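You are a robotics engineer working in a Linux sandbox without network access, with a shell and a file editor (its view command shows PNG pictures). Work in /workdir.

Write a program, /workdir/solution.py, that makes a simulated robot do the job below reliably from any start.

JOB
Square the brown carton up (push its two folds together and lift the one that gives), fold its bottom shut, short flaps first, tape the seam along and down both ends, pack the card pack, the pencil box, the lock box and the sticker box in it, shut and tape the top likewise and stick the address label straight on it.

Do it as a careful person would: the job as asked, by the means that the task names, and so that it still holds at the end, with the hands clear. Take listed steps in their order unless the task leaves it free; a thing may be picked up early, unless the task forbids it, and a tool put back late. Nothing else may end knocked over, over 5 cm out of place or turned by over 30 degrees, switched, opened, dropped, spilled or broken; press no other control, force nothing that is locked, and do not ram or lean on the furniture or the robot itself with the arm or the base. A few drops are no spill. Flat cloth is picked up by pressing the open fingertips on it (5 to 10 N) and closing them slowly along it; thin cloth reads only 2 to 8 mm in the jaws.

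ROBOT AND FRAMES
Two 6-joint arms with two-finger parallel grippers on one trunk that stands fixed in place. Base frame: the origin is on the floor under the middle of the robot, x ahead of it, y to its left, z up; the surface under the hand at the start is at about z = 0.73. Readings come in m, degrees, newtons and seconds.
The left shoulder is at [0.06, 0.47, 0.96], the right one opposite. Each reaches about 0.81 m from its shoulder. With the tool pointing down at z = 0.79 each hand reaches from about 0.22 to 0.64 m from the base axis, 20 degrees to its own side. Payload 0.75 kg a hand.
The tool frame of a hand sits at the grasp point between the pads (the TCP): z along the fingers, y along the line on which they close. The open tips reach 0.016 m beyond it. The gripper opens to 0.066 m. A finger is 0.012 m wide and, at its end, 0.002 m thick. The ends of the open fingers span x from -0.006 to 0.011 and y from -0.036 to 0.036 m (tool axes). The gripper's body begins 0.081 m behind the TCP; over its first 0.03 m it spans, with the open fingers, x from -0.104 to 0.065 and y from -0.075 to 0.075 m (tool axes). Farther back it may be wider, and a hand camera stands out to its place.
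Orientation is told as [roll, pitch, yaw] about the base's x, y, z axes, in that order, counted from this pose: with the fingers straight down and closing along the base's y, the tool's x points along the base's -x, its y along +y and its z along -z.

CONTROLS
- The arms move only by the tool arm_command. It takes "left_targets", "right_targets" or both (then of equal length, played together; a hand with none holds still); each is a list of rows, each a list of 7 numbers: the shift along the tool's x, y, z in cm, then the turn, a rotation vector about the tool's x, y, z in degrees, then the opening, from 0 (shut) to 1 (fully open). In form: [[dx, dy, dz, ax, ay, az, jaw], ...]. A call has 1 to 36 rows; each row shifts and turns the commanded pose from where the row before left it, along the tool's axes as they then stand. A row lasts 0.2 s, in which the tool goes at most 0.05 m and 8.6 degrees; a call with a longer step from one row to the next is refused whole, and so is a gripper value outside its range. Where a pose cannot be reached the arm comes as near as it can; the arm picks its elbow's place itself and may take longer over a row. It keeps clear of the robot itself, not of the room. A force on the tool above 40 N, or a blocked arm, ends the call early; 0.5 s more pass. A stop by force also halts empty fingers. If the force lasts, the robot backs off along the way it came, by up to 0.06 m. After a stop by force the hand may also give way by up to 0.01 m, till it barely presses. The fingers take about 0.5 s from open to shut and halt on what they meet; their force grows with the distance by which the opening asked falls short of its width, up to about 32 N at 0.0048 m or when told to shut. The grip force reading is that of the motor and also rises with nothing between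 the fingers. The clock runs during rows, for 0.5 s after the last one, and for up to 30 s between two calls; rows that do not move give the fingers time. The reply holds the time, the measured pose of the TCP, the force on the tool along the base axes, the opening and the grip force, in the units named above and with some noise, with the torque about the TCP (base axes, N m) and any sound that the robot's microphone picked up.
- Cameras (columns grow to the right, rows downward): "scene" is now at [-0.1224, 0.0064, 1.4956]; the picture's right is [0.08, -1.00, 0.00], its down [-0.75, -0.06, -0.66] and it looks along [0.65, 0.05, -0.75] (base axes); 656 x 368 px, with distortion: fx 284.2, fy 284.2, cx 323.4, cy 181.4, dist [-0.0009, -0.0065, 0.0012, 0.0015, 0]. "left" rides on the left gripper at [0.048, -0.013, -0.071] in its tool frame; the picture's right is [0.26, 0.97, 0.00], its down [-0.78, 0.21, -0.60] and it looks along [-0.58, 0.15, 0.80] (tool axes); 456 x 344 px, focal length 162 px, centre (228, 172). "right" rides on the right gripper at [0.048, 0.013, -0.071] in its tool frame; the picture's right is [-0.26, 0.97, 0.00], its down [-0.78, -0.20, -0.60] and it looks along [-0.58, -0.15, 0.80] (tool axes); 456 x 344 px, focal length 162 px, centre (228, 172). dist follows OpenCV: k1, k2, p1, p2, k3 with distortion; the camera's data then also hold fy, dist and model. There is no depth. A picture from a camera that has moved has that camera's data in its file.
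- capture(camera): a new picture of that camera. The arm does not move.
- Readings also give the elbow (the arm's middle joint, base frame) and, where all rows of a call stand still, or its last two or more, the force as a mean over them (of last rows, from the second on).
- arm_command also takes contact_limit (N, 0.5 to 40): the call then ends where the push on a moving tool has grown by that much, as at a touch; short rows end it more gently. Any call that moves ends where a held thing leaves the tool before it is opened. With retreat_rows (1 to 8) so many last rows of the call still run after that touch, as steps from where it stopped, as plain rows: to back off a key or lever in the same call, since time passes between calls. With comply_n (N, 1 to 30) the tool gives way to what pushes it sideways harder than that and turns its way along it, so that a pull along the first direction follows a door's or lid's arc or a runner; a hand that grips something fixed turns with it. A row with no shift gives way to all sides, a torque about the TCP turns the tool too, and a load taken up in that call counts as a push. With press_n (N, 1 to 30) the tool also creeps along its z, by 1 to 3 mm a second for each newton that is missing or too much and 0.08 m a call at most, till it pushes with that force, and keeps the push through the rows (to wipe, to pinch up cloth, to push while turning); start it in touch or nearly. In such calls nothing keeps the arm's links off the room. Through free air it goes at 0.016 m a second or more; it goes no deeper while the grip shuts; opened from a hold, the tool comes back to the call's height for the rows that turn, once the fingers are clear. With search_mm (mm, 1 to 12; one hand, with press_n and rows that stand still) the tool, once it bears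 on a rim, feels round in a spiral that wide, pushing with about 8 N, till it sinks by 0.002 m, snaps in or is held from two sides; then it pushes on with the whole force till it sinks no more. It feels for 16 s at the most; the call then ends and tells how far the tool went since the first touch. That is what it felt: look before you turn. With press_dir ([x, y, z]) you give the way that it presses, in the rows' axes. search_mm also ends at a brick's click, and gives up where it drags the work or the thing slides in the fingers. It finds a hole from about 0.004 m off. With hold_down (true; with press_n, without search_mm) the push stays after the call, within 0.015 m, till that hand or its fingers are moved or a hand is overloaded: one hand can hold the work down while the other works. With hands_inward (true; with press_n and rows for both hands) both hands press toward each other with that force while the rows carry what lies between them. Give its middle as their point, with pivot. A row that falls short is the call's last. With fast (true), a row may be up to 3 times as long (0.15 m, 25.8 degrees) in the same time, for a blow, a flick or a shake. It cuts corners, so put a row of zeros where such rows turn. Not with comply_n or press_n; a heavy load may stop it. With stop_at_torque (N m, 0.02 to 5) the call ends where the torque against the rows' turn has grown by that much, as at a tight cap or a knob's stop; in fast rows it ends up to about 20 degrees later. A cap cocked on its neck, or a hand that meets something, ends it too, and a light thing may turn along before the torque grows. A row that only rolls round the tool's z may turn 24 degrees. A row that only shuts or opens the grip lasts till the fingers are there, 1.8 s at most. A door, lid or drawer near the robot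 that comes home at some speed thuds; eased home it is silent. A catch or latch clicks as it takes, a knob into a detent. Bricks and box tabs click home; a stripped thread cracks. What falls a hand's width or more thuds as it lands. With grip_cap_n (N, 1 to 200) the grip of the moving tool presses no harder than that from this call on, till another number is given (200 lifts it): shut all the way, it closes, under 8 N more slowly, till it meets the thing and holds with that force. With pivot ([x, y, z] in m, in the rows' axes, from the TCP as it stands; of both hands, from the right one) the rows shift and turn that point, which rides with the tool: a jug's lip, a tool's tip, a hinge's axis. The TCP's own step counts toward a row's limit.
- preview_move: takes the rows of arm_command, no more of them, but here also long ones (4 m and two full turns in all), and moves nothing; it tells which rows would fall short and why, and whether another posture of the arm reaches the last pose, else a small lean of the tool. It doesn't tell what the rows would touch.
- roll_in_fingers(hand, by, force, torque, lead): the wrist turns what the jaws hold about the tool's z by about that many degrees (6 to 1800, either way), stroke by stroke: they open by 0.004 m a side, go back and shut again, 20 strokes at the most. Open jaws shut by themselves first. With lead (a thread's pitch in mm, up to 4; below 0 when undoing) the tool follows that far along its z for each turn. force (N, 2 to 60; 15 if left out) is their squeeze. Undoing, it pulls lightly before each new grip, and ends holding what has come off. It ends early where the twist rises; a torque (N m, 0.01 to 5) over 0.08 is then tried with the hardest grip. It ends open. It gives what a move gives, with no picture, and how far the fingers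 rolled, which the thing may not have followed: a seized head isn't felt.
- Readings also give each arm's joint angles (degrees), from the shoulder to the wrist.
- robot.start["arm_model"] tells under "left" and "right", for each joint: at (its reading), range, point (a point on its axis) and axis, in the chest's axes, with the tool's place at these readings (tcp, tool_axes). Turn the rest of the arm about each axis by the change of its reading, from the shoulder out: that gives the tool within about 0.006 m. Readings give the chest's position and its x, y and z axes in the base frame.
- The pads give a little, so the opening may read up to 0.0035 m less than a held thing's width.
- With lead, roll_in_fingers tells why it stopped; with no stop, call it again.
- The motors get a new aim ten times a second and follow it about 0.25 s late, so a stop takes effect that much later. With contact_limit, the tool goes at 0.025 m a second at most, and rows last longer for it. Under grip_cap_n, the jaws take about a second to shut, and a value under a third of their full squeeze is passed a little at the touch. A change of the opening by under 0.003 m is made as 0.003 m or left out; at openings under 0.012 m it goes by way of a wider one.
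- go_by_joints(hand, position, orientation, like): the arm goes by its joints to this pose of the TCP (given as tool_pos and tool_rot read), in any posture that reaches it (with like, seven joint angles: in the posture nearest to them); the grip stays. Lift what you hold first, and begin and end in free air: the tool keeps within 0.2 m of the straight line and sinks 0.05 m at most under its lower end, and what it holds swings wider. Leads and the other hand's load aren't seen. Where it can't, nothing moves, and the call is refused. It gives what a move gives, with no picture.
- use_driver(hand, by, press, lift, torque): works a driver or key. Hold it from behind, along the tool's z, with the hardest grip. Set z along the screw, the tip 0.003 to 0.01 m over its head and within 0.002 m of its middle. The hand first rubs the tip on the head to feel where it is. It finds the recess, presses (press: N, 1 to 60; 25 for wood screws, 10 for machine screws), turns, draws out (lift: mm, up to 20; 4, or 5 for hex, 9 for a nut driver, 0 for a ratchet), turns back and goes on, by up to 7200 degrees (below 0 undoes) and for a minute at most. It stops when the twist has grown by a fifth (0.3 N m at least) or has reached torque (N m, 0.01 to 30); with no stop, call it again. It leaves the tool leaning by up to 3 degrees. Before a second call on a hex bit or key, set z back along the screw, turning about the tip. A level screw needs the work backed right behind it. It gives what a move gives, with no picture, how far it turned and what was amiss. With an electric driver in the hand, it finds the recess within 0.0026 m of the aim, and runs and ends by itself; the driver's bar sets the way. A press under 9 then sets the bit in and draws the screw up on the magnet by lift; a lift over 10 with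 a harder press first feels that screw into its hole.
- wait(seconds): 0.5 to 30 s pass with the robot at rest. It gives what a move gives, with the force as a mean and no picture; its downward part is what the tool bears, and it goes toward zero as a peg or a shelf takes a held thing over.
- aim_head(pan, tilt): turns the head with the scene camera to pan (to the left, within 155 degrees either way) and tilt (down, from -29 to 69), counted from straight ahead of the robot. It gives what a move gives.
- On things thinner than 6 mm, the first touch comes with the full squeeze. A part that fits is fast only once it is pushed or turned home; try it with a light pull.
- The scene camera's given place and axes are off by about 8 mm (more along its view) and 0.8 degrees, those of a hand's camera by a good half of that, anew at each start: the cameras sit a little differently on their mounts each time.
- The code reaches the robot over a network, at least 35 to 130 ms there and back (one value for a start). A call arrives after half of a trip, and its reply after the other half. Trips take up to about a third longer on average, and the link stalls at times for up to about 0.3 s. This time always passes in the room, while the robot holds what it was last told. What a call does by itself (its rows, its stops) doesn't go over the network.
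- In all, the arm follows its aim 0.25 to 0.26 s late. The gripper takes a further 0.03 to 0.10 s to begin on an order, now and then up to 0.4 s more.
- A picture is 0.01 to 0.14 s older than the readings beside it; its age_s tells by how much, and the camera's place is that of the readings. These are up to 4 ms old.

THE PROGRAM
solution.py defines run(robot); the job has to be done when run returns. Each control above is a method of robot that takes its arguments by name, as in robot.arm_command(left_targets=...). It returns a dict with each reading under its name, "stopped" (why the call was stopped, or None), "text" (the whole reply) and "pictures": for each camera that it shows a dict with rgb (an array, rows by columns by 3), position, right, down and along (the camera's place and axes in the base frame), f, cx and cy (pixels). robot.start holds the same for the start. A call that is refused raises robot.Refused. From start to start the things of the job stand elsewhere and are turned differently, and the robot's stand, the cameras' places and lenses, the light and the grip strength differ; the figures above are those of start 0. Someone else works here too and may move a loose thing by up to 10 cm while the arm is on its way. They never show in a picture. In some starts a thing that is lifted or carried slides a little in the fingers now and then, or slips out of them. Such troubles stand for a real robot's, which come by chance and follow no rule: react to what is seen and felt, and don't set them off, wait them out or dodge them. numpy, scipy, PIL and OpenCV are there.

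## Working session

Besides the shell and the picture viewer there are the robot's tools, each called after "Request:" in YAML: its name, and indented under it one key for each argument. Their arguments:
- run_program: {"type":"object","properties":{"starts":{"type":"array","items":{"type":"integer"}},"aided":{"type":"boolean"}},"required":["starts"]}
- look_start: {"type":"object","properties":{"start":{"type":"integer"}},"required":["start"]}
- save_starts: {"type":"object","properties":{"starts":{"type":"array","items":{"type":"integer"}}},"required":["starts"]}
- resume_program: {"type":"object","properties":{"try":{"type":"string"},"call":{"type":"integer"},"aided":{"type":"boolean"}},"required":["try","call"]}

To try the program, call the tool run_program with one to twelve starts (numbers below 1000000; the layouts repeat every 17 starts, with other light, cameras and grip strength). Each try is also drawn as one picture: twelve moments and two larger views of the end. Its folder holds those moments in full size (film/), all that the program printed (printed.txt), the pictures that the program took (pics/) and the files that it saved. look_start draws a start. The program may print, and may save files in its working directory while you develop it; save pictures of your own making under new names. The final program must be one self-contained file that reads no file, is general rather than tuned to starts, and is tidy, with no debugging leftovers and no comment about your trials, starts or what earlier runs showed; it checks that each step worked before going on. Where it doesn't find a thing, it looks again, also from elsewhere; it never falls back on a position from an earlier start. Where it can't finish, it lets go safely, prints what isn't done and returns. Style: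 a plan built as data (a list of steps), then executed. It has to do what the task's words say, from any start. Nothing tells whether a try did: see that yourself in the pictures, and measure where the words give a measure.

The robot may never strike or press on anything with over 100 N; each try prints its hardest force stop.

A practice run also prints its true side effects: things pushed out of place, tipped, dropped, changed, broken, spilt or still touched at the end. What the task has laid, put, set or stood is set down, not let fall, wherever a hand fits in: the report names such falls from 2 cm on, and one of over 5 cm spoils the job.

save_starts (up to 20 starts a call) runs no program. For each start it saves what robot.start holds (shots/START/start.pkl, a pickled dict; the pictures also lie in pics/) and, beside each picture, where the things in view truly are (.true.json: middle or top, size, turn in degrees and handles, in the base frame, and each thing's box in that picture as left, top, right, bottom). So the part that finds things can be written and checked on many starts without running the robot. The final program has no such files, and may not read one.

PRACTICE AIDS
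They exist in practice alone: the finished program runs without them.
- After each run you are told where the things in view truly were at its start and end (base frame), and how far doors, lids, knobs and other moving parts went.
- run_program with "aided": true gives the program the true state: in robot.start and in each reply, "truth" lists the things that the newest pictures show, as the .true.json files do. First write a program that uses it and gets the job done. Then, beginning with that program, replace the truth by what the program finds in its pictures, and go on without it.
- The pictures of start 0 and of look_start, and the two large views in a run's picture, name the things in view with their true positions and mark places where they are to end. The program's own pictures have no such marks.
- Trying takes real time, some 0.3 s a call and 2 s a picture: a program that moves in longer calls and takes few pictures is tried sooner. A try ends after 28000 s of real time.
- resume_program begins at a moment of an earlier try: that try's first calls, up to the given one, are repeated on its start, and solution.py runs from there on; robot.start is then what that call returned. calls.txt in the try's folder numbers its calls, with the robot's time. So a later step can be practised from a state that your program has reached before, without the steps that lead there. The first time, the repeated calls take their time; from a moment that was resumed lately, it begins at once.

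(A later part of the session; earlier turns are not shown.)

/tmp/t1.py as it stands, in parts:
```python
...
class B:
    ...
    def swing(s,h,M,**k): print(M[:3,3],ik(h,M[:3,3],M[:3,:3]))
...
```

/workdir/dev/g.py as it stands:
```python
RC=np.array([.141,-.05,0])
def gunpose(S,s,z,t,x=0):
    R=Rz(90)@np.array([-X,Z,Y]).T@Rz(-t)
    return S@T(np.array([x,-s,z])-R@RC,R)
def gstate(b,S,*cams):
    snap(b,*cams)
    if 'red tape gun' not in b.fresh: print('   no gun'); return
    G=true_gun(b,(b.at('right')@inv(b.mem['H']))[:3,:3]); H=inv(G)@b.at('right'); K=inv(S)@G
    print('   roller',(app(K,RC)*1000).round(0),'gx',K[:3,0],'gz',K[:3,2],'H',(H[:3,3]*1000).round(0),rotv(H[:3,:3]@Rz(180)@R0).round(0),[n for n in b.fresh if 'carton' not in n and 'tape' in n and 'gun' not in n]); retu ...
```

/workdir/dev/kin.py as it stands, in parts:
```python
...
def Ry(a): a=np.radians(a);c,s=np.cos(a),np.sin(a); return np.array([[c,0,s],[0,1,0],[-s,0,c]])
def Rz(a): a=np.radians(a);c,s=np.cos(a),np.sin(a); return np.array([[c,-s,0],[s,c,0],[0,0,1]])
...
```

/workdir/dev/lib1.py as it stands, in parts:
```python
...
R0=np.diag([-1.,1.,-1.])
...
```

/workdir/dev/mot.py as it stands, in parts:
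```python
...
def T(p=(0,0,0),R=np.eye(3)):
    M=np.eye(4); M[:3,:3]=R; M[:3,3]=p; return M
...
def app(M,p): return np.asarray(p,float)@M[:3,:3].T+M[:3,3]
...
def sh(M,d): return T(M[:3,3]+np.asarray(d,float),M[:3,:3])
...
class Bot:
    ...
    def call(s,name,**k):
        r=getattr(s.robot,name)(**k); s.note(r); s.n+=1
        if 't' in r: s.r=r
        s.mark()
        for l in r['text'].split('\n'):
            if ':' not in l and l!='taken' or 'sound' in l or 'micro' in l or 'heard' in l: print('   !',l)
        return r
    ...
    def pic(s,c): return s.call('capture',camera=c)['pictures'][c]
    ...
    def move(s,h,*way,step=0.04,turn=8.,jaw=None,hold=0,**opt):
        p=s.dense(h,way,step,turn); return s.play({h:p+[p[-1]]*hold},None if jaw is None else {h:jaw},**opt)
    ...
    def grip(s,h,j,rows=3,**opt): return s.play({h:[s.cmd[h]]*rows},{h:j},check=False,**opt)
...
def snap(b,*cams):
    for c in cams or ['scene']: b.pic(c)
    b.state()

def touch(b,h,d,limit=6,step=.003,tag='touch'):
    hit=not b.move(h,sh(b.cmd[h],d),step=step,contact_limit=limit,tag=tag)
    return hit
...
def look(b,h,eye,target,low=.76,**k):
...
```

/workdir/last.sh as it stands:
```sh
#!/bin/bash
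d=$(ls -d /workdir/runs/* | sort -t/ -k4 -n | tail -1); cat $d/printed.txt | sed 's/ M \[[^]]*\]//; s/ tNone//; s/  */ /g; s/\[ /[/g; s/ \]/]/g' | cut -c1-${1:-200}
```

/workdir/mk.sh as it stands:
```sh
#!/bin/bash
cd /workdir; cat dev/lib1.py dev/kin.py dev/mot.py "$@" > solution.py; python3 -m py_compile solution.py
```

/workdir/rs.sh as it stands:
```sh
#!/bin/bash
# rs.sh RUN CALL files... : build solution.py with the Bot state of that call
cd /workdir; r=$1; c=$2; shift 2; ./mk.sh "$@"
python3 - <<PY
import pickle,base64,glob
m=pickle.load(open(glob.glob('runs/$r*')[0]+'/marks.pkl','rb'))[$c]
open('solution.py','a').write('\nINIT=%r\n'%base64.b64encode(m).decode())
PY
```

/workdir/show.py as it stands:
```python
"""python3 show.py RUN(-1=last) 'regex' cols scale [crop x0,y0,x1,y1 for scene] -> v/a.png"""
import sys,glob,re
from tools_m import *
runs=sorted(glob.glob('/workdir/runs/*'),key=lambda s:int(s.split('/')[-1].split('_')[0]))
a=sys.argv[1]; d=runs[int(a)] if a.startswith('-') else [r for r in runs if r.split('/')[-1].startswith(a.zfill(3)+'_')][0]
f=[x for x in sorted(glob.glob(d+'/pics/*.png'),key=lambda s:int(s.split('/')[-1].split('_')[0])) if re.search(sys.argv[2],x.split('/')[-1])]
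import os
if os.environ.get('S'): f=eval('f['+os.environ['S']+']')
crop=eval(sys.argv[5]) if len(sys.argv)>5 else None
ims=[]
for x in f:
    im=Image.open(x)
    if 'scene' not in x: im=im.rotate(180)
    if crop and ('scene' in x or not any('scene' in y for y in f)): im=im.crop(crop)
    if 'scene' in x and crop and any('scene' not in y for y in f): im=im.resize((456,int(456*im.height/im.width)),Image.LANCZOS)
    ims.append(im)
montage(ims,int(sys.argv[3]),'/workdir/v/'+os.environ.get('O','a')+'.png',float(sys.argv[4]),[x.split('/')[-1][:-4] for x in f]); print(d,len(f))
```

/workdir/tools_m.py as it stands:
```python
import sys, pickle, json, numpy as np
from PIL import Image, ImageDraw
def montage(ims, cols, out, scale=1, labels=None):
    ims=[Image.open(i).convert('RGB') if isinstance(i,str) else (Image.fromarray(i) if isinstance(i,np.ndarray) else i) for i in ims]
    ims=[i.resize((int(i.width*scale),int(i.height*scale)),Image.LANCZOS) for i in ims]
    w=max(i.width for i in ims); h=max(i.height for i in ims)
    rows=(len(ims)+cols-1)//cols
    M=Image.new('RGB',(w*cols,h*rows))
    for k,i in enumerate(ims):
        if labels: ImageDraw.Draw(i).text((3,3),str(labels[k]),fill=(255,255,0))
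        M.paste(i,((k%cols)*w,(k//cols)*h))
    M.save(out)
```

View /workdir/v/a.png

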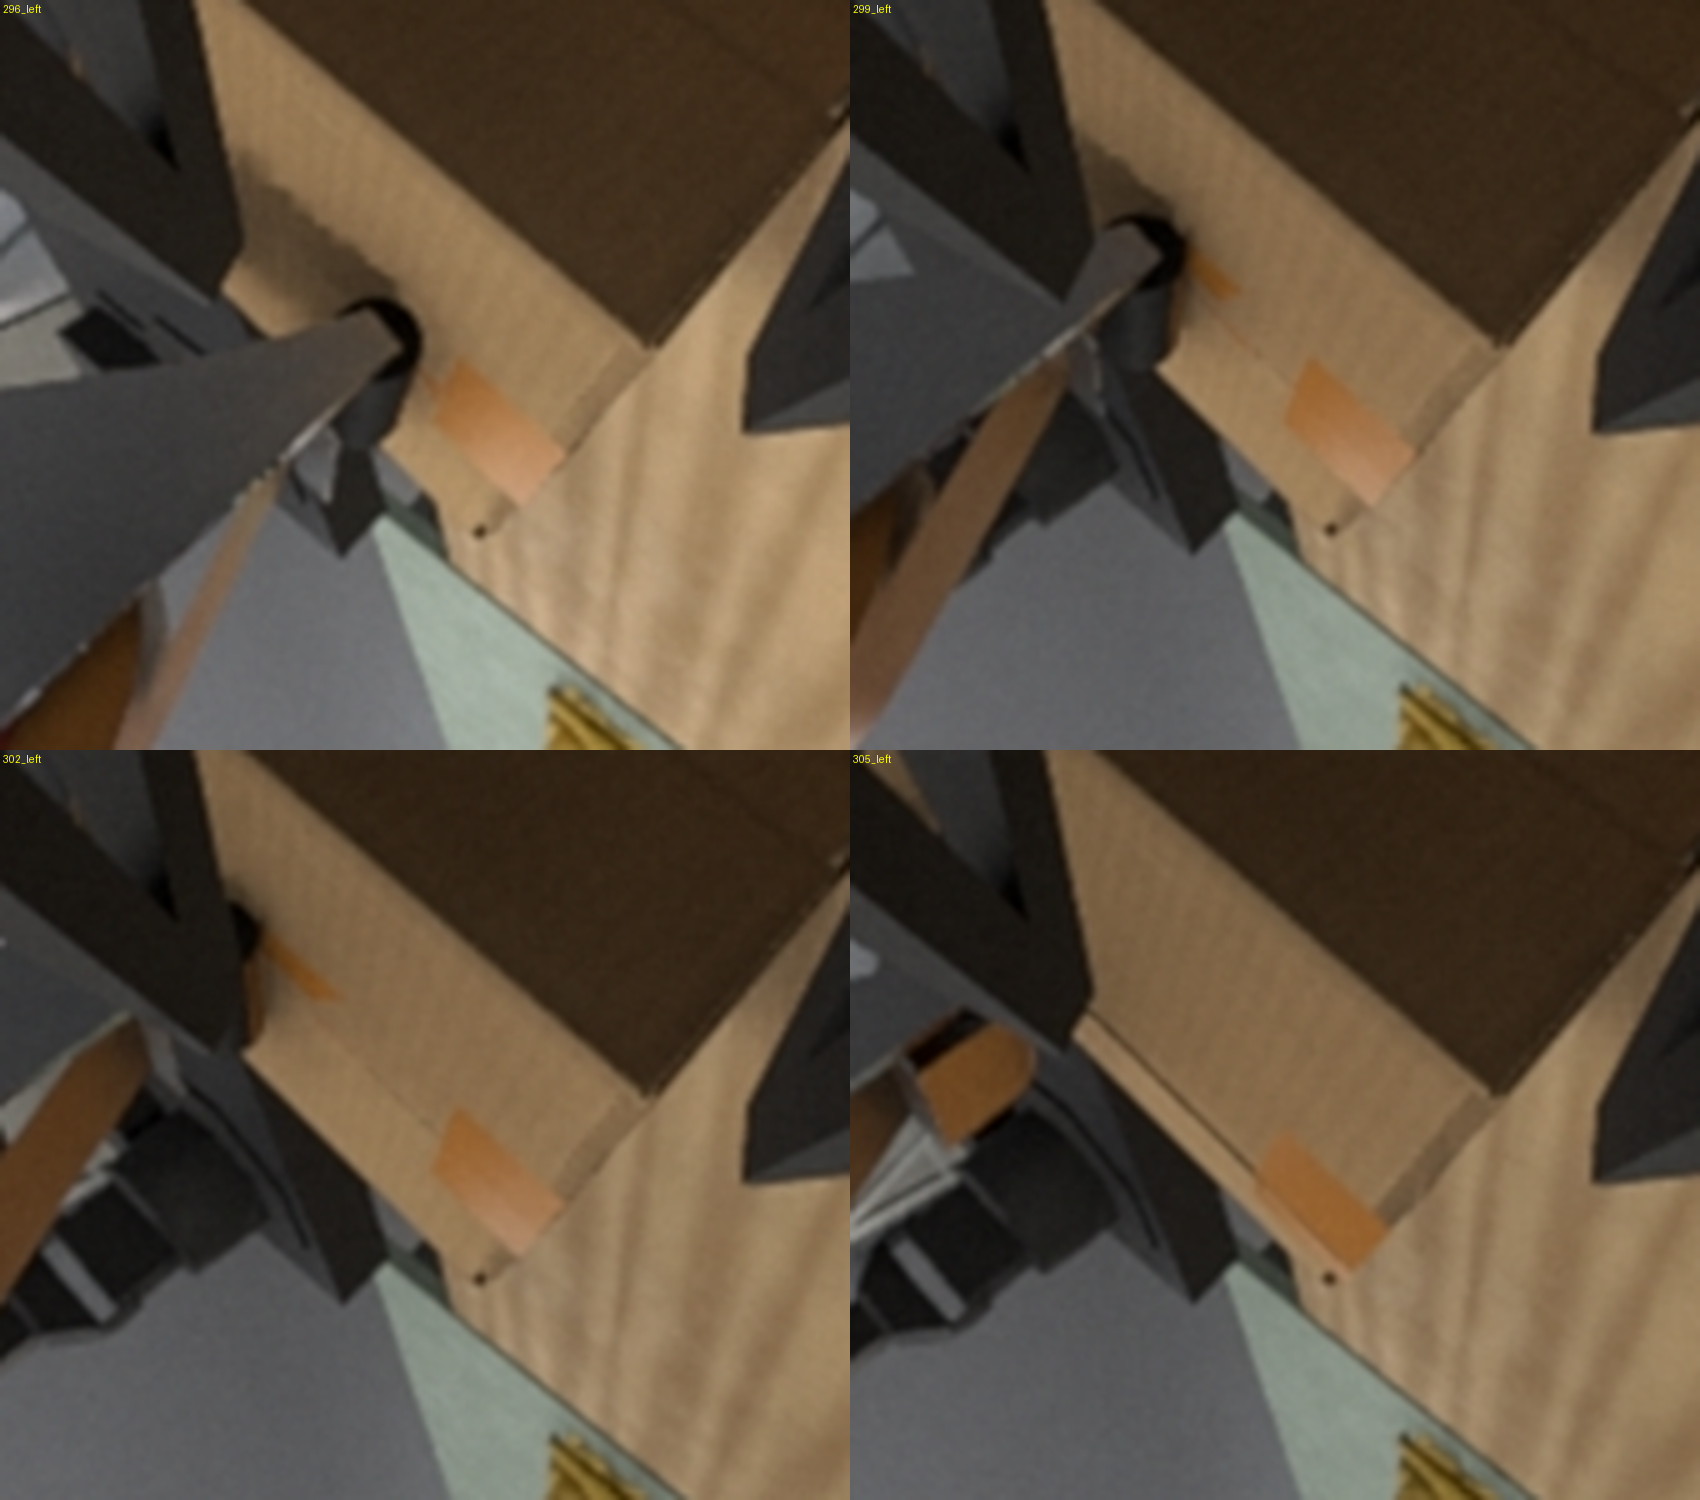

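View /workdir/runs/047_start12/film.png

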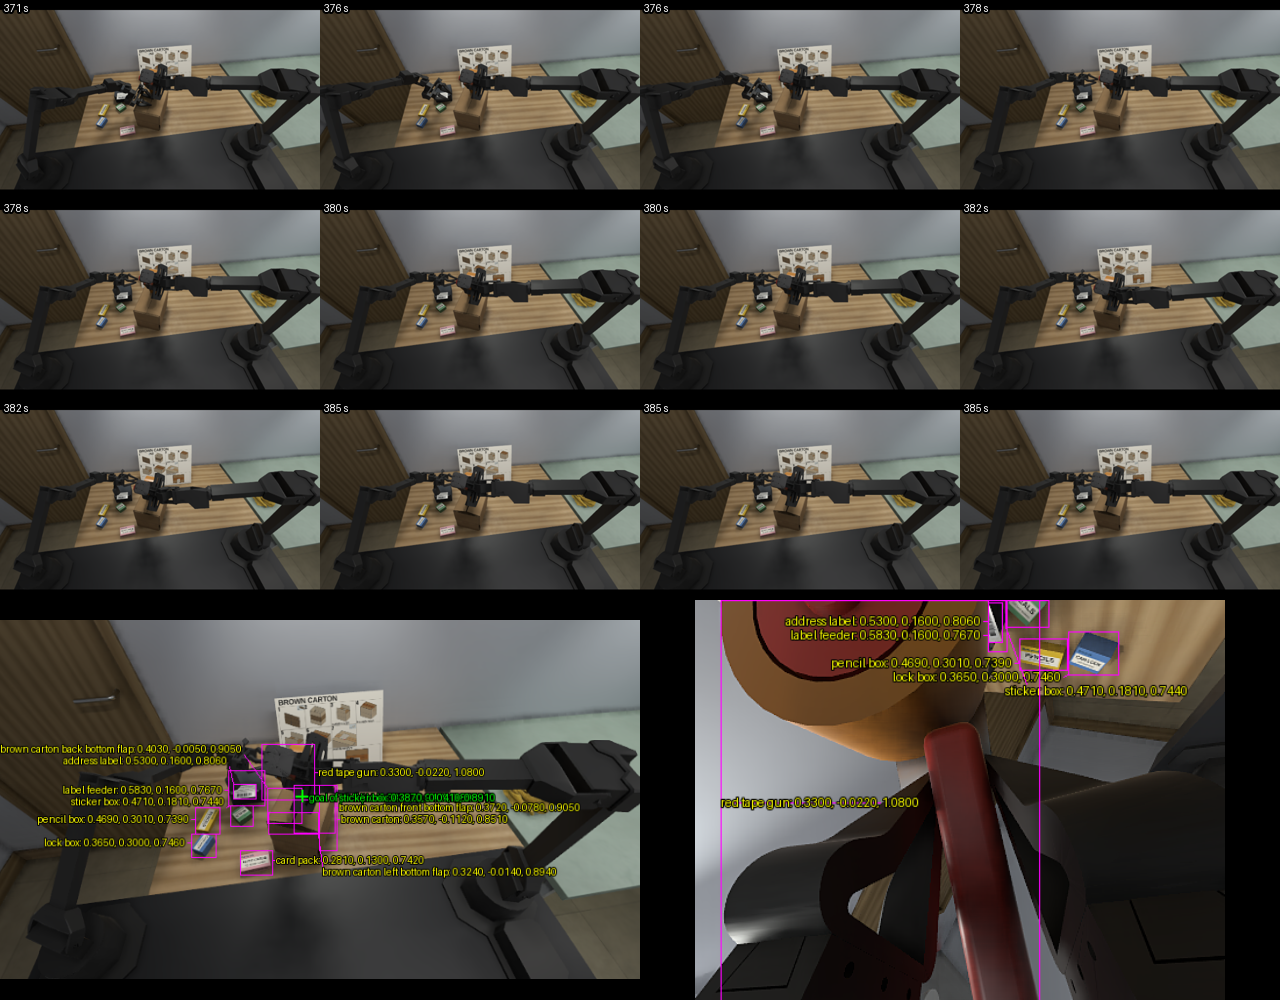

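```bash
cd /workdir && cat > dev/e30.py <<'E'
def body(b):
    S=T([.387,-.043,.73],Rz(67)); top=.170
    g=lambda s,z,t,x=0:gunpose(S,s,z,t,x)@b.mem['H']
    b.move('left',sh(b.cmd['left'],[-.05,.15,.05]))
    b.move('right',g(0,top+.08,60),g(.12,.26,70,-.16)); 
    G=T([.366,-.476,.759],Rz(10)); H=T([-.054,-.02,0],Ry(-38)@R0@Rz(180))
    b.call('aim_head',pan=-25,tilt=50)
    b.swing('right',sh(G@H,[0,0,.12])); snap(b); 
    b.move('right',sh(G@H,[0,0,.04]),step=.012); snap(b); touch(b,'right',[0,0,-.05],limit=6); snap(b); b.grip('right',1); snap(b)
    b.move('right',b.cmd['right']@T([0,0,-.08])); b.move('right',sh(b.cmd['right'],[0,0,.15])); snap(b)
    look(b,'right',app(S,[-.04,-.22,.24]),app(S,[0,-.1,.14])); snap(b,'right','scene')
E
./rs.sh 047 260 dev/g.py dev/e30.py; tail -2 runs/047_start12/calls.txt; python3 - <<'E'
import json,glob
for t in json.load(open(glob.glob('shots/12/pics/*scene*.true.json')[0])):
    if 'gun' in t['name']: print(t)
E
grep -a "gun" runs/043_start12/printed.txt | head -3
```

```text
259 384.9 s capture
260 385.0 s capture
   TRUE  BBF=89 BTF=-2 FBF=90 LBF=90 LW=90 RBF=90 carton[0.356, -0.115, 0.851] y-23.0 t90 gun[0.413, -0.472, 0.929] y11.0 t18 inside[0.386, -0.045, 0.891] y-23.0 t
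   TRUE  BBF=89 BTF=-2 FBF=90 LBF=90 LW=90 RBF=90 carton[0.356, -0.115, 0.851] y-23.0 t90 gun[0.414, -0.472, 0.927] y11.0 t21 inside[0.386, -0.045, 0.891] y-23.0 tTraceback (most recent call last):
  File "<stdin>", line 3, in <module>
TypeError: string indices must be integers, not 'str'
```

```bash
cd /workdir && python3 - <<'E'
import json,glob
d=json.load(open(glob.glob('shots/12/pics/*scene*.true.json')[0])); print(d.keys())
import pickle
L=pickle.load(open('runs/043_start12/log.pkl','rb'))
for n,k,r in L:
    for t in r.get('truth',[]):
        if 'gun' in t['name']: print(t)
E
```

```text
dict_keys(['time_s', 'things'])
{'name': 'red tape gun', 'centre': [0.406, -0.476, 0.759], 'size': [0.307, 0.125, 0.058], 'yaw': 10.0, 'tilt': 0, 'foot_top_z': [0.73, 0.788], 'handles': [[0.317, -0.509, 0.759]]}
{'name': 'red tape gun', 'centre': [0.406, -0.476, 0.759], 'size': [0.307, 0.125, 0.058], 'yaw': 10.0, 'tilt': 0, 'foot_top_z': [0.73, 0.788], 'handles': [[0.317, -0.509, 0.759]]}
{'name': 'red tape gun', 'centre': [0.402, -0.458, 0.759], 'size': [0.307, 0.125, 0.058], 'yaw': 10.0, 'tilt': 0, 'foot_top_z': [0.73, 0.788], 'handles': [[0.313, -0.491, 0.759]]}
{'name': 'red tape gun', 'centre': [0.413, -0.472, 0.929], 'size': [0.307, 0.125, 0.058], 'yaw': 11.0, 'tilt': 18, 'foot_top_z': [0.853, 1.004], 'handles': [[0.329, -0.505, 0.957]]}
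{'name': 'red tape gun', 'centre': [0.413, -0.472, 0.929], 'size': [0.307, 0.125, 0.058], 'yaw': 11.0, 'tilt': 18, 'foot_top_z': [0.853, 1.005], 'handles': [[0.329, -0.505, 0.957]]}
{'name': 'red tape gun', 'centre': [0.414, -0.472, 0.927], 'size': [0.307, 0.125, 0.058], 'yaw': 11.0, 'tilt': 21, 'foot_top_z': [0.845, 1.01], 'handles': [[0.331, -0.505, 0.96]]}
{'name': 'red tape gun', 'centre': [0.414, -0.472, 0.927], 'size': [0.307, 0.125, 0.058], 'yaw': 11.0, 'tilt': 21, 'foot_top_z': [0.844, 1.01], 'handles': [[0.331, -0.505, 0.961]]}
```

```bash
cd /workdir && sed -i 's/\[.366,-.476,.759\]/[.406,-.476,.759]/' dev/e30.py && ./rs.sh 047 260 dev/g.py dev/e30.py
```

```text
(no output)
```

Request:
resume_program:
  try: "047_start12"
  call: 260
  aided: true

```text
start 12: the program ran to its end; ended at 405 s after 11 calls; force stops 0; side effects: none; picture: runs/048_start12/film.png
truly, at the start (base frame, m): card pack middle [0.282, 0.125, 0.742], turned -87.0 degrees; brown carton inside top [0.347, -0.075, 0.808], turned -90.0 degrees; pencil box middle [0.469, 0.301, 0.739], turned 163.0 degrees; lock box middle [0.365, 0.3, 0.746], turned 152.0 degrees; sticker box middle [0.468, 0.176, 0.744], turned 128.0 degrees; address label middle [0.53, 0.16, 0.806], turned -90.0 degrees; brown carton left bottom flap middle [0.307, -0.045, 0.738], turned to 0.0 degrees (shut 90.0, open 0.0); brown carton front bottom flap middle [0.303, -0.075, 0.732], turned to 0.0 degrees (shut 90.0, open 0.0); brown carton left wall middle [0.387, -0.045, 0.738], turned to 2.0 degrees (shut 90.0, open 0.0); brown carton back bottom flap middle [0.303, -0.225, 0.741], turned to 0.0 degrees (shut 90.0, open 0.0); brown carton back wall middle [0.387, -0.225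, 0.741], turned to 178.0 degrees (shut 90.0, open 0.0); brown carton left top flap middle [0.467, -0.045, 0.738], turned to 0.0 degrees (shut 90.0, open 0.0); brown carton front top flap middle [0.471, -0.075, 0.732], turned to 0.0 degrees (shut 90.0, open 0.0); label feeder middle [0.583, 0.16, 0.767], turned -90.0 degrees; brown carton back top flap middle [0.471, -0.225, 0.741], turned to 0.0 degrees (shut 90.0, open 0.0)
truly, at the end (base frame, m): brown carton middle [0.357, -0.112, 0.851], turned -23.0 degrees; card pack middle [0.281, 0.13, 0.742], turned -85.0 degrees; brown carton inside top [0.387, -0.041, 0.891], turned -23.0 degrees; pencil box middle [0.469, 0.301, 0.739], turned 163.0 degrees; lock box middle [0.365, 0.3, 0.746], turned 152.0 degrees; sticker box middle [0.471, 0.181, 0.744], turned 128.0 degrees; address label middle [0.53, 0.16, 0.806], turned -90.0 degrees; red tape gun middle [0.408, -0.461, 0.759], turned 11.0 degrees; brown carton back bottom flap middle [0.403, -0.005, 0.905], turned to 77.9 degrees (shut 90.0, open 0.0); label feeder middle [0.583, 0.16, 0.767], turned -90.0 degrees; brown carton left bottom flap middle [0.324, -0.014, 0.894], turned to 88.9 degrees (shut 90.0, open 0.0); brown carton right bottom flap middle [0.45, -0.068, 0.894], turned to 89.0 degrees (shut 90.0, open 0.0); brown carton left wall middle [0.289, 0.001, 0.851], turned to 90.1 degrees (shut 90.0, open 0.0); brown carton front bottom flap middle [0.372, -0.078, 0.905], turned to 78.2 degrees (shut 90.0, open 0.0); brown carton left top flap middle [0.288, 0.001, 0.772], turned to -1.2 degrees (shut 90.0, open 0.0); brown carton front top flap middle [0.358, -0.111, 0.768], turned to 1.6 degrees (shut 90.0, open 0.0)
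truly, parts that move: brown carton left bottom flap turns from 90 (shut) to 0 (open) degrees: 0 at the start, 0 to 90 on the way, 88.9 at the end; brown carton front bottom flap turns from 90 (shut) to 0 (open) degrees: 0 at the start, 0 to 90.3 on the way, 78.2 at the end; brown carton left wall turns from 90 (shut) to 0 (open) degrees: 2 at the start, 2 to 90.1 on the way, 90.1 at the end; brown carton back bottom flap turns from 90 (shut) to 0 (open) degrees: 0 at the start, 0 to 89.9 on the way, 77.9 at the end; brown carton back wall turns from 90 (shut) to 0 (open) degrees: 178 at the start, 89.9 to 178 on the way, 89.9 at the end; brown carton left top flap turns from 90 (shut) to 0 (open) degrees: 0 at the start, -1.2 to 0 on the way, -1.2 at the end; brown carton front top flap turns from 90 (shut) to 0 (open) degrees: 0 at the start, 0 to 2.2 on the way, 1.6 at the end; brown carton back top flap turns from 90 (shut) to 0 (open) degrees: 0 at the start, 0 to 0 on the way, 0 at the end
ight']@T([0,0,-.08])); b.move('right',sh(b.cmd['right'],[0,0,.15])); snap(b)
    ~~~~~~^^^^^^^^^^^^^^^^^^^^^^^^^^^^^^^^^^^^^^
  File "solution.py", line 144, in move
    p=s.dense(h,way,step,turn); return s.play({h:p+[p[-1]]*hold},None if jaw is None else {h:jaw},**opt)
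                                       ~~~~~~^^^^^^^^^^^^^^^^^^^^^^^^^^^^^^^^^^^^^^^^^^^^^^^^^^^^^^^^^^^
  File "solution.py", line 109, in play
    if m<0: raise Unreachable(f'{h} {tag} row {i}/{n} {M[:3,3]} {q2} {m:.1f}')
            ^^^^^^^^^^^^^^^^^^^^^^^^^^^^^^^^^^^^^^^^^^^^^^^^^^^^^^^^^^^^^^^^^^
<run_path>.Unreachable: right  row 0/2 [ 0.332 -0.509  0.782] [-21.904  13.496 159.926 142.817  32.574   6.457] -1.9
real 38
```

```bash
cd /workdir && ./last.sh; S=-3: python3 show.py -1 'scene|right' 3 1.4 '[190,30,470,250]'
```

```text
#261 387s l at 462,195,977 err 3,-4,-4 F 7,-1,-2 gap 65.9 q 11,33,91,80,89,81
#262 389s r at 406,-226,1174 err 1,-1,-13 F 4,2,-4 gap 21.8 q 25,-16,101,29,48,-61
#264 397s r at 356,-501,878 err -1,4,-1 F 1,1,-1 gap 21.8 q -18,-13,153,75,18,83
 TRUE BBF=78 FBF=78 LBF=89 LW=90 RBF=89 carton[0.357, -0.112, 0.851] y-23.0 t90 gun[0.402, -0.458, 0.874] y14.0 t11 inside[0.387, -0.041, 0.891] y-23.0 t
#266 399s r at 355,-502,799 err -1,3,-0 F 2,-0,-2 gap 21.8 q -18,9,156,137,26,18
 TRUE BBF=78 FBF=78 LBF=89 LW=90 RBF=89 carton[0.357, -0.112, 0.851] y-23.0 t90 gun[0.41, -0.461, 0.798] y12.0 t13 inside[0.387, -0.041, 0.891] y-23.0 t
#268 404s touch r at 354,-500,751 err -2,5,0 F -1,1,-2 gap 21.8 q -17,25,155,151,38,2
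 TRUE BBF=78 FBF=78 LBF=89 LW=90 RBF=89 carton[0.357, -0.112, 0.851] y-23.0 t90 gun[0.408, -0.461, 0.76] y11.0 t2 inside[0.387, -0.041, 0.891] y-23.0 t
#270 405s r at 354,-499,751 err -2,6,0 F 0,0,-0 gap 65.9 q -17,25,155,151,38,2
 TRUE BBF=78 FBF=78 LBF=89 LW=90 RBF=89 carton[0.357, -0.112, 0.851] y-23.0 t90 inside[0.387, -0.041, 0.891] y-23.0 t
Traceback (most recent call last):
 File "solution.py", line 181, in run
 try: body(b)
 ~~~~^^^
 File "solution.py", line 253, in body
 b.move('right',b.cmd['right']@T([0,0,-.08])); b.move('right',sh(b.cmd['right'],[0,0,.15])); snap(b)
 ~~~~~~^^^^^^^^^^^^^^^^^^^^^^^^^^^^^^^^^^^^^^
 File "solution.py", line 144, in move
 p=s.dense(h,way,step,turn); return s.play({h:p+[p[-1]]*hold},None if jaw is None else {h:jaw},**opt)
 ~~~~~~^^^^^^^^^^^^^^^^^^^^^^^^^^^^^^^^^^^^^^^^^^^^^^^^^^^^^^^^^^^
 File "solution.py", line 109, in play
 if m<0: raise Unreachable(f'{h} {tag} row {i}/{n} {M[:3,3]} {q2} {m:.1f}')
 ^^^^^^^^^^^^^^^^^^^^^^^^^^^^^^^^^^^^^^^^^^^^^^^^^^^^^^^^^^^^^^^^^^
<run_path>.Unreachable: right row 0/2 [0.332 -0.509 0.782] [-21.904 13.496 159.926 142.817 32.574 6.457] -1.9
real 38 
/workdir/runs/048_start12 3
```

View /workdir/v/a.png

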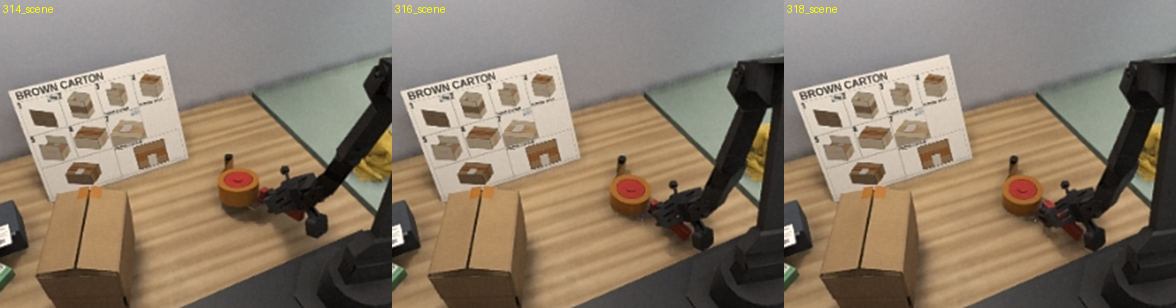

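```bash
cd /workdir && cat > dev/e30.py <<'E'
def body(b):
    S=T([.387,-.043,.73],Rz(67)); top=.170
    b.move('right',sh(b.cmd['right'],[0.02,0,.15])); snap(b)
    look(b,'right',app(S,[-.06,-.2,.27]),app(S,[0,-.1,.14])); snap(b,'right','scene')
E
./rs.sh 048 271 dev/g.py dev/e30.py; tail -2 runs/048_start12/calls.txt
```

```text
270 405.3 s arm_command
271 405.4 s capture
```

Request:
resume_program:
  try: "048_start12"
  call: 271
  aided: true

```text
start 12: the program ran to its end; ended at 410 s after 5 calls; force stops 0; side effects: none; picture: runs/049_start12/film.png
truly, at the start (base frame, m): card pack middle [0.282, 0.125, 0.742], turned -87.0 degrees; brown carton inside top [0.347, -0.075, 0.808], turned -90.0 degrees; pencil box middle [0.469, 0.301, 0.739], turned 163.0 degrees; lock box middle [0.365, 0.3, 0.746], turned 152.0 degrees; sticker box middle [0.468, 0.176, 0.744], turned 128.0 degrees; address label middle [0.53, 0.16, 0.806], turned -90.0 degrees; brown carton left bottom flap middle [0.307, -0.045, 0.738], turned to 0.0 degrees (shut 90.0, open 0.0); brown carton front bottom flap middle [0.303, -0.075, 0.732], turned to 0.0 degrees (shut 90.0, open 0.0); brown carton left wall middle [0.387, -0.045, 0.738], turned to 2.0 degrees (shut 90.0, open 0.0); brown carton back bottom flap middle [0.303, -0.225, 0.741], turned to 0.0 degrees (shut 90.0, open 0.0); brown carton back wall middle [0.387, -0.225, 0.741], turned to 178.0 degrees (shut 90.0, open 0.0); brown carton left top flap middle [0.467, -0.045, 0.738], turned to 0.0 degrees (shut 90.0, open 0.0); brown carton front top flap middle [0.471, -0.075, 0.732], turned to 0.0 degrees (shut 90.0, open 0.0); label feeder middle [0.583, 0.16, 0.767], turned -90.0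 degrees; brown carton back top flap middle [0.471, -0.225, 0.741], turned to 0.0 degrees (shut 90.0, open 0.0)
truly, at the end (base frame, m): brown carton middle [0.357, -0.112, 0.851], turned -23.0 degrees; card pack middle [0.281, 0.13, 0.742], turned -85.0 degrees; brown carton inside top [0.387, -0.041, 0.891], turned -23.0 degrees; pencil box middle [0.469, 0.301, 0.739], turned 163.0 degrees; lock box middle [0.365, 0.3, 0.746], turned 152.0 degrees; sticker box middle [0.471, 0.181, 0.744], turned 128.0 degrees; address label middle [0.53, 0.16, 0.806], turned -90.0 degrees; brown carton right bottom flap middle [0.45, -0.068, 0.894], turned to 89.0 degrees (shut 90.0, open 0.0); brown carton right wall middle [0.486, -0.083, 0.851], turned to 90.1 degrees (shut 90.0, open 0.0); brown carton front bottom flap middle [0.372, -0.078, 0.905], turned to 78.2 degrees (shut 90.0, open 0.0); brown carton back bottom flap middle [0.403, -0.005, 0.905], turned to 77.9 degrees (shut 90.0, open 0.0); brown carton right top flap middle [0.486, -0.083, 0.772], turned to 0.0 degrees (shut 90.0, open 0.0); brown carton back wall middle [0.417, 0.03, 0.851], turned to 89.9 degrees (shut 90.0, open 0.0); brown carton front top flap middle [0.358, -0.111, 0.768], turned to 1.6 degrees (shut 90.0, open 0.0); brown carton left bottom flap middle [0.324, -0.014, 0.894], turned to 88.9 degrees (shut 90.0, open 0.0); brown carton back top flap middle [0.417, 0.029, 0.768], turned to 0.6 degrees (shut 90.0, open 0.0)
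truly, parts that move: brown carton left bottom flap turns from 90 (shut) to 0 (open) degrees: 0 at the start, 0 to 88.9 on the way, 88.9 at the end; brown carton front bottom flap turns from 90 (shut) to 0 (open) degrees: 0 at the start, 0 to 78.2 on the way, 78.2 at the end; brown carton left wall turns from 90 (shut) to 0 (open) degrees: 2 at the start, 2 to 90.1 on the way, 90.1 at the end; brown carton back bottom flap turns from 90 (shut) to 0 (open) degrees: 0 at the start, 0 to 77.9 on the way, 77.9 at the end; brown carton back wall turns from 90 (shut) to 0 (open) degrees: 178 at the start, 89.9 to 178 on the way, 89.9 at the end; brown carton left top flap turns from 90 (shut) to 0 (open) degrees: 0 at the start, 0 to 0 on the way, 0 at the end; brown carton front top flap turns from 90 (shut) to 0 (open) degrees: 0 at the start, 0 to 1.6 on the way, 1.6 at the end; brown carton back top flap turns from 90 (shut) to 0 (open) degrees: 0 at the start, 0 to 0.6 on the way, 0.6 at the end
#272 407s  r at 370,-500,894 err -6,5,-7 F -1,0,-3 gap 65.9 q -16,-14,149,58,20,103
   TRUE  BBF=78 FBF=78 LBF=89 LW=90 RBF=89 carton[0.357, -0.112, 0.851] y-23.0 t90 inside[0.387, -0.041, 0.891] y-23.0 t
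#274 410s  r at 495,-146,937 err -4,-5,-0 F -8,-3,0 gap 65.9 q 22,30,82,52,62,136
   TRUE  BBF=78 BW=90 FBF=78 FTF=2 LBF=89 RBF=89 RW=90 carton[0.357, -0.112, 0.851] y-23.0 t90 inside[0.387, -0.041, 0.891] y-23.0 t
real 6
```

```bash
cd /workdir && ./last.sh; S=-1: python3 show.py -1 'right' 1 2.5
```

```text
#272 407s r at 370,-500,894 err -6,5,-7 F -1,0,-3 gap 65.9 q -16,-14,149,58,20,103
 TRUE BBF=78 FBF=78 LBF=89 LW=90 RBF=89 carton[0.357, -0.112, 0.851] y-23.0 t90 inside[0.387, -0.041, 0.891] y-23.0 t
#274 410s r at 495,-146,937 err -4,-5,-0 F -8,-3,0 gap 65.9 q 22,30,82,52,62,136
 TRUE BBF=78 BW=90 FBF=78 FTF=2 LBF=89 RBF=89 RW=90 carton[0.357, -0.112, 0.851] y-23.0 t90 inside[0.387, -0.041, 0.891] y-23.0 t
real 6 
/workdir/runs/049_start12 1
```

View /workdir/v/a.png

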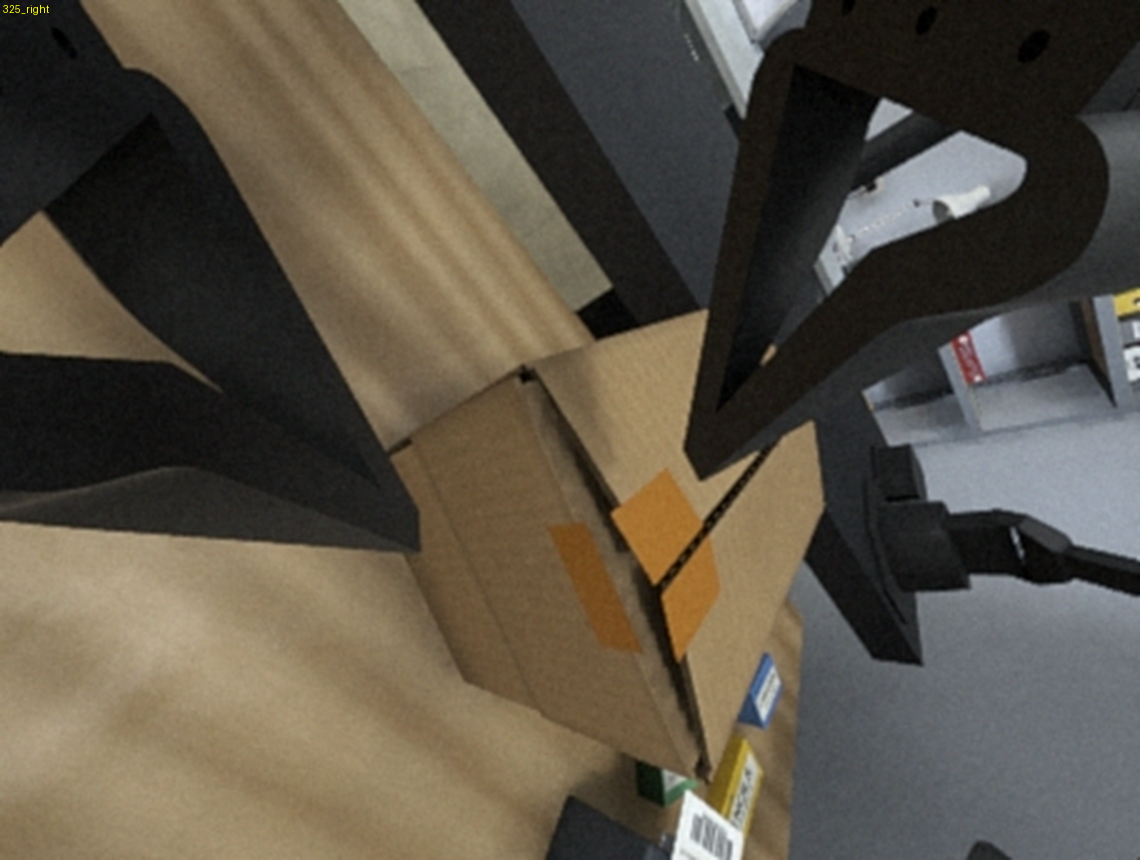

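```bash
cd /workdir
cat > dev/e31.py <<'E'
def body(b):
    S=T([.387,-.043,.73],Rz(67)); top=.170
    g=lambda s,z,t,x=0:gunpose(S,s,z,t,x)@b.mem['H']
    look(b,'left',app(S,[.18,-.03,.29]),app(S,[0,-.0,.15])); gstate(b,S,'left')
    for s,z in((.03,-.01),(.015,-.01),(0,-.02),(-.015,-.02),(-.03,-.03),(-.045,-.03),(-.06,-.04),(-.075,-.04)):
        b.move('right',g(s,top+z,55),step=.005); gstate(b,S,'left')
    b.pic('scene')
E
./rs.sh 045 248 dev/g.py dev/e31.py
```

```text
(no output)
```

Request:
resume_program:
  try: "045_start12"
  call: 248
  aided: true

```text
start 12: the program ran to its end; ended at 389 s after 19 calls; force stops 0; side effects: parcel gun is still touched; picture: runs/050_start12/film.png
truly, at the start (base frame, m): card pack middle [0.282, 0.125, 0.742], turned -87.0 degrees; brown carton inside top [0.347, -0.075, 0.808], turned -90.0 degrees; pencil box middle [0.469, 0.301, 0.739], turned 163.0 degrees; lock box middle [0.365, 0.3, 0.746], turned 152.0 degrees; sticker box middle [0.468, 0.176, 0.744], turned 128.0 degrees; address label middle [0.53, 0.16, 0.806], turned -90.0 degrees; brown carton left bottom flap middle [0.307, -0.045, 0.738], turned to 0.0 degrees (shut 90.0, open 0.0); brown carton front bottom flap middle [0.303, -0.075, 0.732], turned to 0.0 degrees (shut 90.0, open 0.0); brown carton left wall middle [0.387, -0.045, 0.738], turned to 2.0 degrees (shut 90.0, open 0.0); brown carton back bottom flap middle [0.303, -0.225, 0.741], turned to 0.0 degrees (shut 90.0, open 0.0); brown carton back wall middle [0.387, -0.225, 0.741], turned to 178.0 degrees (shut 90.0, open 0.0); brown carton left top flap middle [0.467, -0.045, 0.738], turned to 0.0 degrees (shut 90.0, open 0.0); brown carton front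 top flap middle [0.471, -0.075, 0.732], turned to 0.0 degrees (shut 90.0, open 0.0); label feeder middle [0.583, 0.16, 0.767], turned -90.0 degrees; brown carton back top flap middle [0.471, -0.225, 0.741], turned to 0.0 degrees (shut 90.0, open 0.0)
truly, at the end (base frame, m): brown carton middle [0.358, -0.111, 0.851], turned -23.0 degrees; card pack middle [0.281, 0.13, 0.742], turned -85.0 degrees; brown carton inside top [0.388, -0.04, 0.891], turned -23.0 degrees; pencil box middle [0.469, 0.301, 0.739], turned 163.0 degrees; lock box middle [0.365, 0.3, 0.746], turned 152.0 degrees; sticker box middle [0.471, 0.181, 0.744], turned 128.0 degrees; address label middle [0.53, 0.16, 0.806], turned -90.0 degrees; red tape gun middle [0.301, -0.005, 1.04], turned -22.0 degrees; brown carton back bottom flap middle [0.403, -0.004, 0.897], turned to 89.9 degrees (shut 90.0, open 0.0); brown carton back wall middle [0.418, 0.031, 0.851], turned to 89.9 degrees (shut 90.0, open 0.0); brown carton right bottom flap middle [0.451, -0.067, 0.893], turned to 89.7 degrees (shut 90.0, open 0.0); brown carton left bottom flap middle [0.325, -0.013, 0.893], turned to 89.7 degrees (shut 90.0, open 0.0); brown carton front bottom flap middle [0.373, -0.076, 0.897], turned to 90.0 degrees (shut 90.0, open 0.0); brown carton right wall middle [0.486, -0.082, 0.851], turned to 90.1 degrees (shut 90.0, open 0.0); brown carton back top flap middle [0.417, 0.03, 0.768], turned to 1.5 degrees (shut 90.0, open 0.0); brown carton left wall middle [0.29, 0.002, 0.851], turned to 90.1 degrees (shut 90.0, open 0.0)
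truly, parts that move: brown carton left bottom flap turns from 90 (shut) to 0 (open) degrees: 0 at the start, 0 to 90 on the way, 89.7 at the end; brown carton front bottom flap turns from 90 (shut) to 0 (open) degrees: 0 at the start, 0 to 90.3 on the way, 90 at the end; brown carton left wall turns from 90 (shut) to 0 (open) degrees: 2 at the start, 2 to 90.1 on the way, 90.1 at the end; brown carton back bottom flap turns from 90 (shut) to 0 (open) degrees: 0 at the start, 0 to 89.9 on the way, 89.9 at the end; brown carton back wall turns from 90 (shut) to 0 (open) degrees: 178 at the start, 89.9 to 178 on the way, 89.9 at the end; brown carton left top flap turns from 90 (shut) to 0 (open) degrees: 0 at the start, -1.2 to 0 on the way, -1.2 at the end; brown carton front top flap turns from 90 (shut) to 0 (open) degrees: 0 at the start, 0 to 2.2 on the way, 1.7 at the end; brown carton back top flap turns from 90 (shut) to 0 (open) degrees: 0 at the start, 0 to 1.5 on the way, 1.5 at the end
err 6,-2,15 F 2,-2,7 gap 23.7 q 79,5,105,-72,35,42
   TRUE  BBF=90 BTF=2 FBF=90 LBF=90 LW=90 RBF=90 carton[0.358, -0.111, 0.851] y-23.0 t90 gun[0.313, -0.009, 1.041] y-22.0 t90 inside[0.388, -0.04, 0.891] y-23.0 t
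   roller [  4.   7. 181.] gx [ 0.018 -0.761 -0.649] gz [-1.    -0.024  0.001] H [-51. -23.   1.] [ -2. -37. -11.] []
#265 389s  r at 250,14,1054 err 8,-4,13 F 2,-5,7 gap 24.1 q 81,6,105,-72,37,43
   TRUE  BBF=90 BTF=2 FBF=90 LBF=90 LW=90 RBF=90 carton[0.358, -0.111, 0.851] y-23.0 t90 gun[0.301, -0.005, 1.04] y-22.0 t90 inside[0.388, -0.04, 0.891] y-23.0 t
   roller [  3.  17. 182.] gx [ 0.014 -0.774 -0.633] gz [-1.    -0.018  0.   ] H [-51. -23.   1.] [ -2. -37. -11.] []
real 30
```

```bash
cd /workdir && ./last.sh 130; python3 show.py -1 'left' 3 1.3
```

```text
#249 377s l at 443,65,958 err -3,-3,2 F -7,4,1 gap 65.9 q 27,40,77,77,78,75
 TRUE BBF=90 FBF=90 LBF=90 LW=90 RBF=90 carton[0.357, -0.112, 0.851] y-23.0 t90 gun[0.388, -0.046, 1.052] y-22.0 t91 inside[0.387,
 roller [-0. -56. 182.] gx [0.011 -0.649 -0.76] gz [-1. 0.003 -0.017] H [-54. -22. -0.] [-2. -39. -4.] []
 ! heard: rip
#251 378s r at 341,-25,1078 err 3,-2,7 F 1,1,3 gap 21.8 q 65,2,104,-55,25,21
 TRUE BBF=90 BTF=2 FBF=90 LBF=90 LW=90 RBF=90 carton[0.358, -0.111, 0.851] y-23.0 t90 gun[0.388, -0.045, 1.052] y-22.0 t91 inside[
 roller [1. -55. 182.] gx [0.011 -0.649 -0.76] gz [-1. 0.003 -0.017] H [-53. -21. -0.] [-1. -38. -4.] []
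 ! heard: rip
#253 380s r at 329,-20,1078 err 4,-2,6 F 1,0,2 gap 21.8 q 67,2,104,-57,26,24
 TRUE BBF=90 BTF=2 FBF=90 LBF=90 LW=90 RBF=90 carton[0.358, -0.111, 0.851] y-23.0 t90 gun[0.377, -0.04, 1.052] y-22.0 t91 inside[0
 roller [1. -43. 182.] gx [0.011 -0.649 -0.76] gz [-1. 0.003 -0.017] H [-53. -23. -0.] [-1. -38. -3.] []
 ! heard: rip
#255 381s r at 316,-15,1075 err 5,-3,13 F 1,0,6 gap 21.8 q 70,3,105,-63,28,30
 TRUE BBF=90 BTF=2 FBF=90 LBF=90 LW=90 RBF=90 carton[0.358, -0.111, 0.851] y-23.0 t90 gun[0.365, -0.034, 1.051] y-20.0 t92 inside[
 roller [5. -33. 183.] gx [0.033 -0.669 -0.743] gz [-0.999 -0.01 -0.035] H [-53. -23. -0.] [-1. -39. -4.] []
#257 383s r at 302,-9,1073 err 5,-3,12 F 1,-1,8 gap 21.8 q 72,3,105,-64,30,32
 TRUE BBF=90 BTF=2 FBF=90 LBF=90 LW=90 RBF=90 carton[0.358, -0.111, 0.851] y-23.0 t90 gun[0.351, -0.028, 1.05] y-20.0 t93 inside[0
 roller [7. -18. 182.] gx [0.035 -0.669 -0.743] gz [-0.999 0.007 -0.052] H [-52. -23. 1.] [-3. -39. -3.] []
 ! heard: rip
#259 384s r at 289,-2,1066 err 6,-2,15 F 2,1,7 gap 22.6 q 74,4,105,-68,31,37
 TRUE BBF=90 BTF=2 FBF=90 LBF=90 LW=90 RBF=90 carton[0.358, -0.111, 0.851] y-23.0 t90 gun[0.339, -0.021, 1.046] y-20.0 t92 inside[
 roller [7. -13. 182.] gx [0.033 -0.713 -0.701] gz [-0.999 -0.011 -0.036] H [-52. -23. 0.] [-3. -38. -7.] []
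#261 386s r at 276,2,1062 err 6,-4,10 F 1,-4,6 gap 22.9 q 77,4,105,-69,33,38
 TRUE BBF=90 BTF=2 FBF=90 LBF=90 LW=90 RBF=90 carton[0.358, -0.111, 0.851] y-23.0 t90 gun[0.326, -0.017, 1.044] y-21.0 t92 inside[
 roller [5. -5. 182.] gx [0.028 -0.741 -0.671] gz [-0.999 -0.007 -0.034] H [-52. -23. 1.] [-4. -39. -9.] []
 ! heard: rip
#263 387s r at 262,10,1056 err 6,-2,15 F 2,-2,7 gap 23.7 q 79,5,105,-72,35,42
 TRUE BBF=90 BTF=2 FBF=90 LBF=90 LW=90 RBF=90 carton[0.358, -0.111, 0.851] y-23.0 t90 gun[0.313, -0.009, 1.041] y-22.0 t90 inside[
 roller [4. 7. 181.] gx [0.018 -0.761 -0.649] gz [-1. -0.024 0.001] H [-51. -23. 1.] [-2. -37. -11.] []
#265 389s r at 250,14,1054 err 8,-4,13 F 2,-5,7 gap 24.1 q 81,6,105,-72,37,43
 TRUE BBF=90 BTF=2 FBF=90 LBF=90 LW=90 RBF=90 carton[0.358, -0.111, 0.851] y-23.0 t90 gun[0.301, -0.005, 1.04] y-22.0 t90 inside[0
 roller [3. 17. 182.] gx [0.014 -0.774 -0.633] gz [-1. -0.018 0.] H [-51. -23. 1.] [-2. -37. -11.] []
real 30 
/workdir/runs/050_start12 9
```

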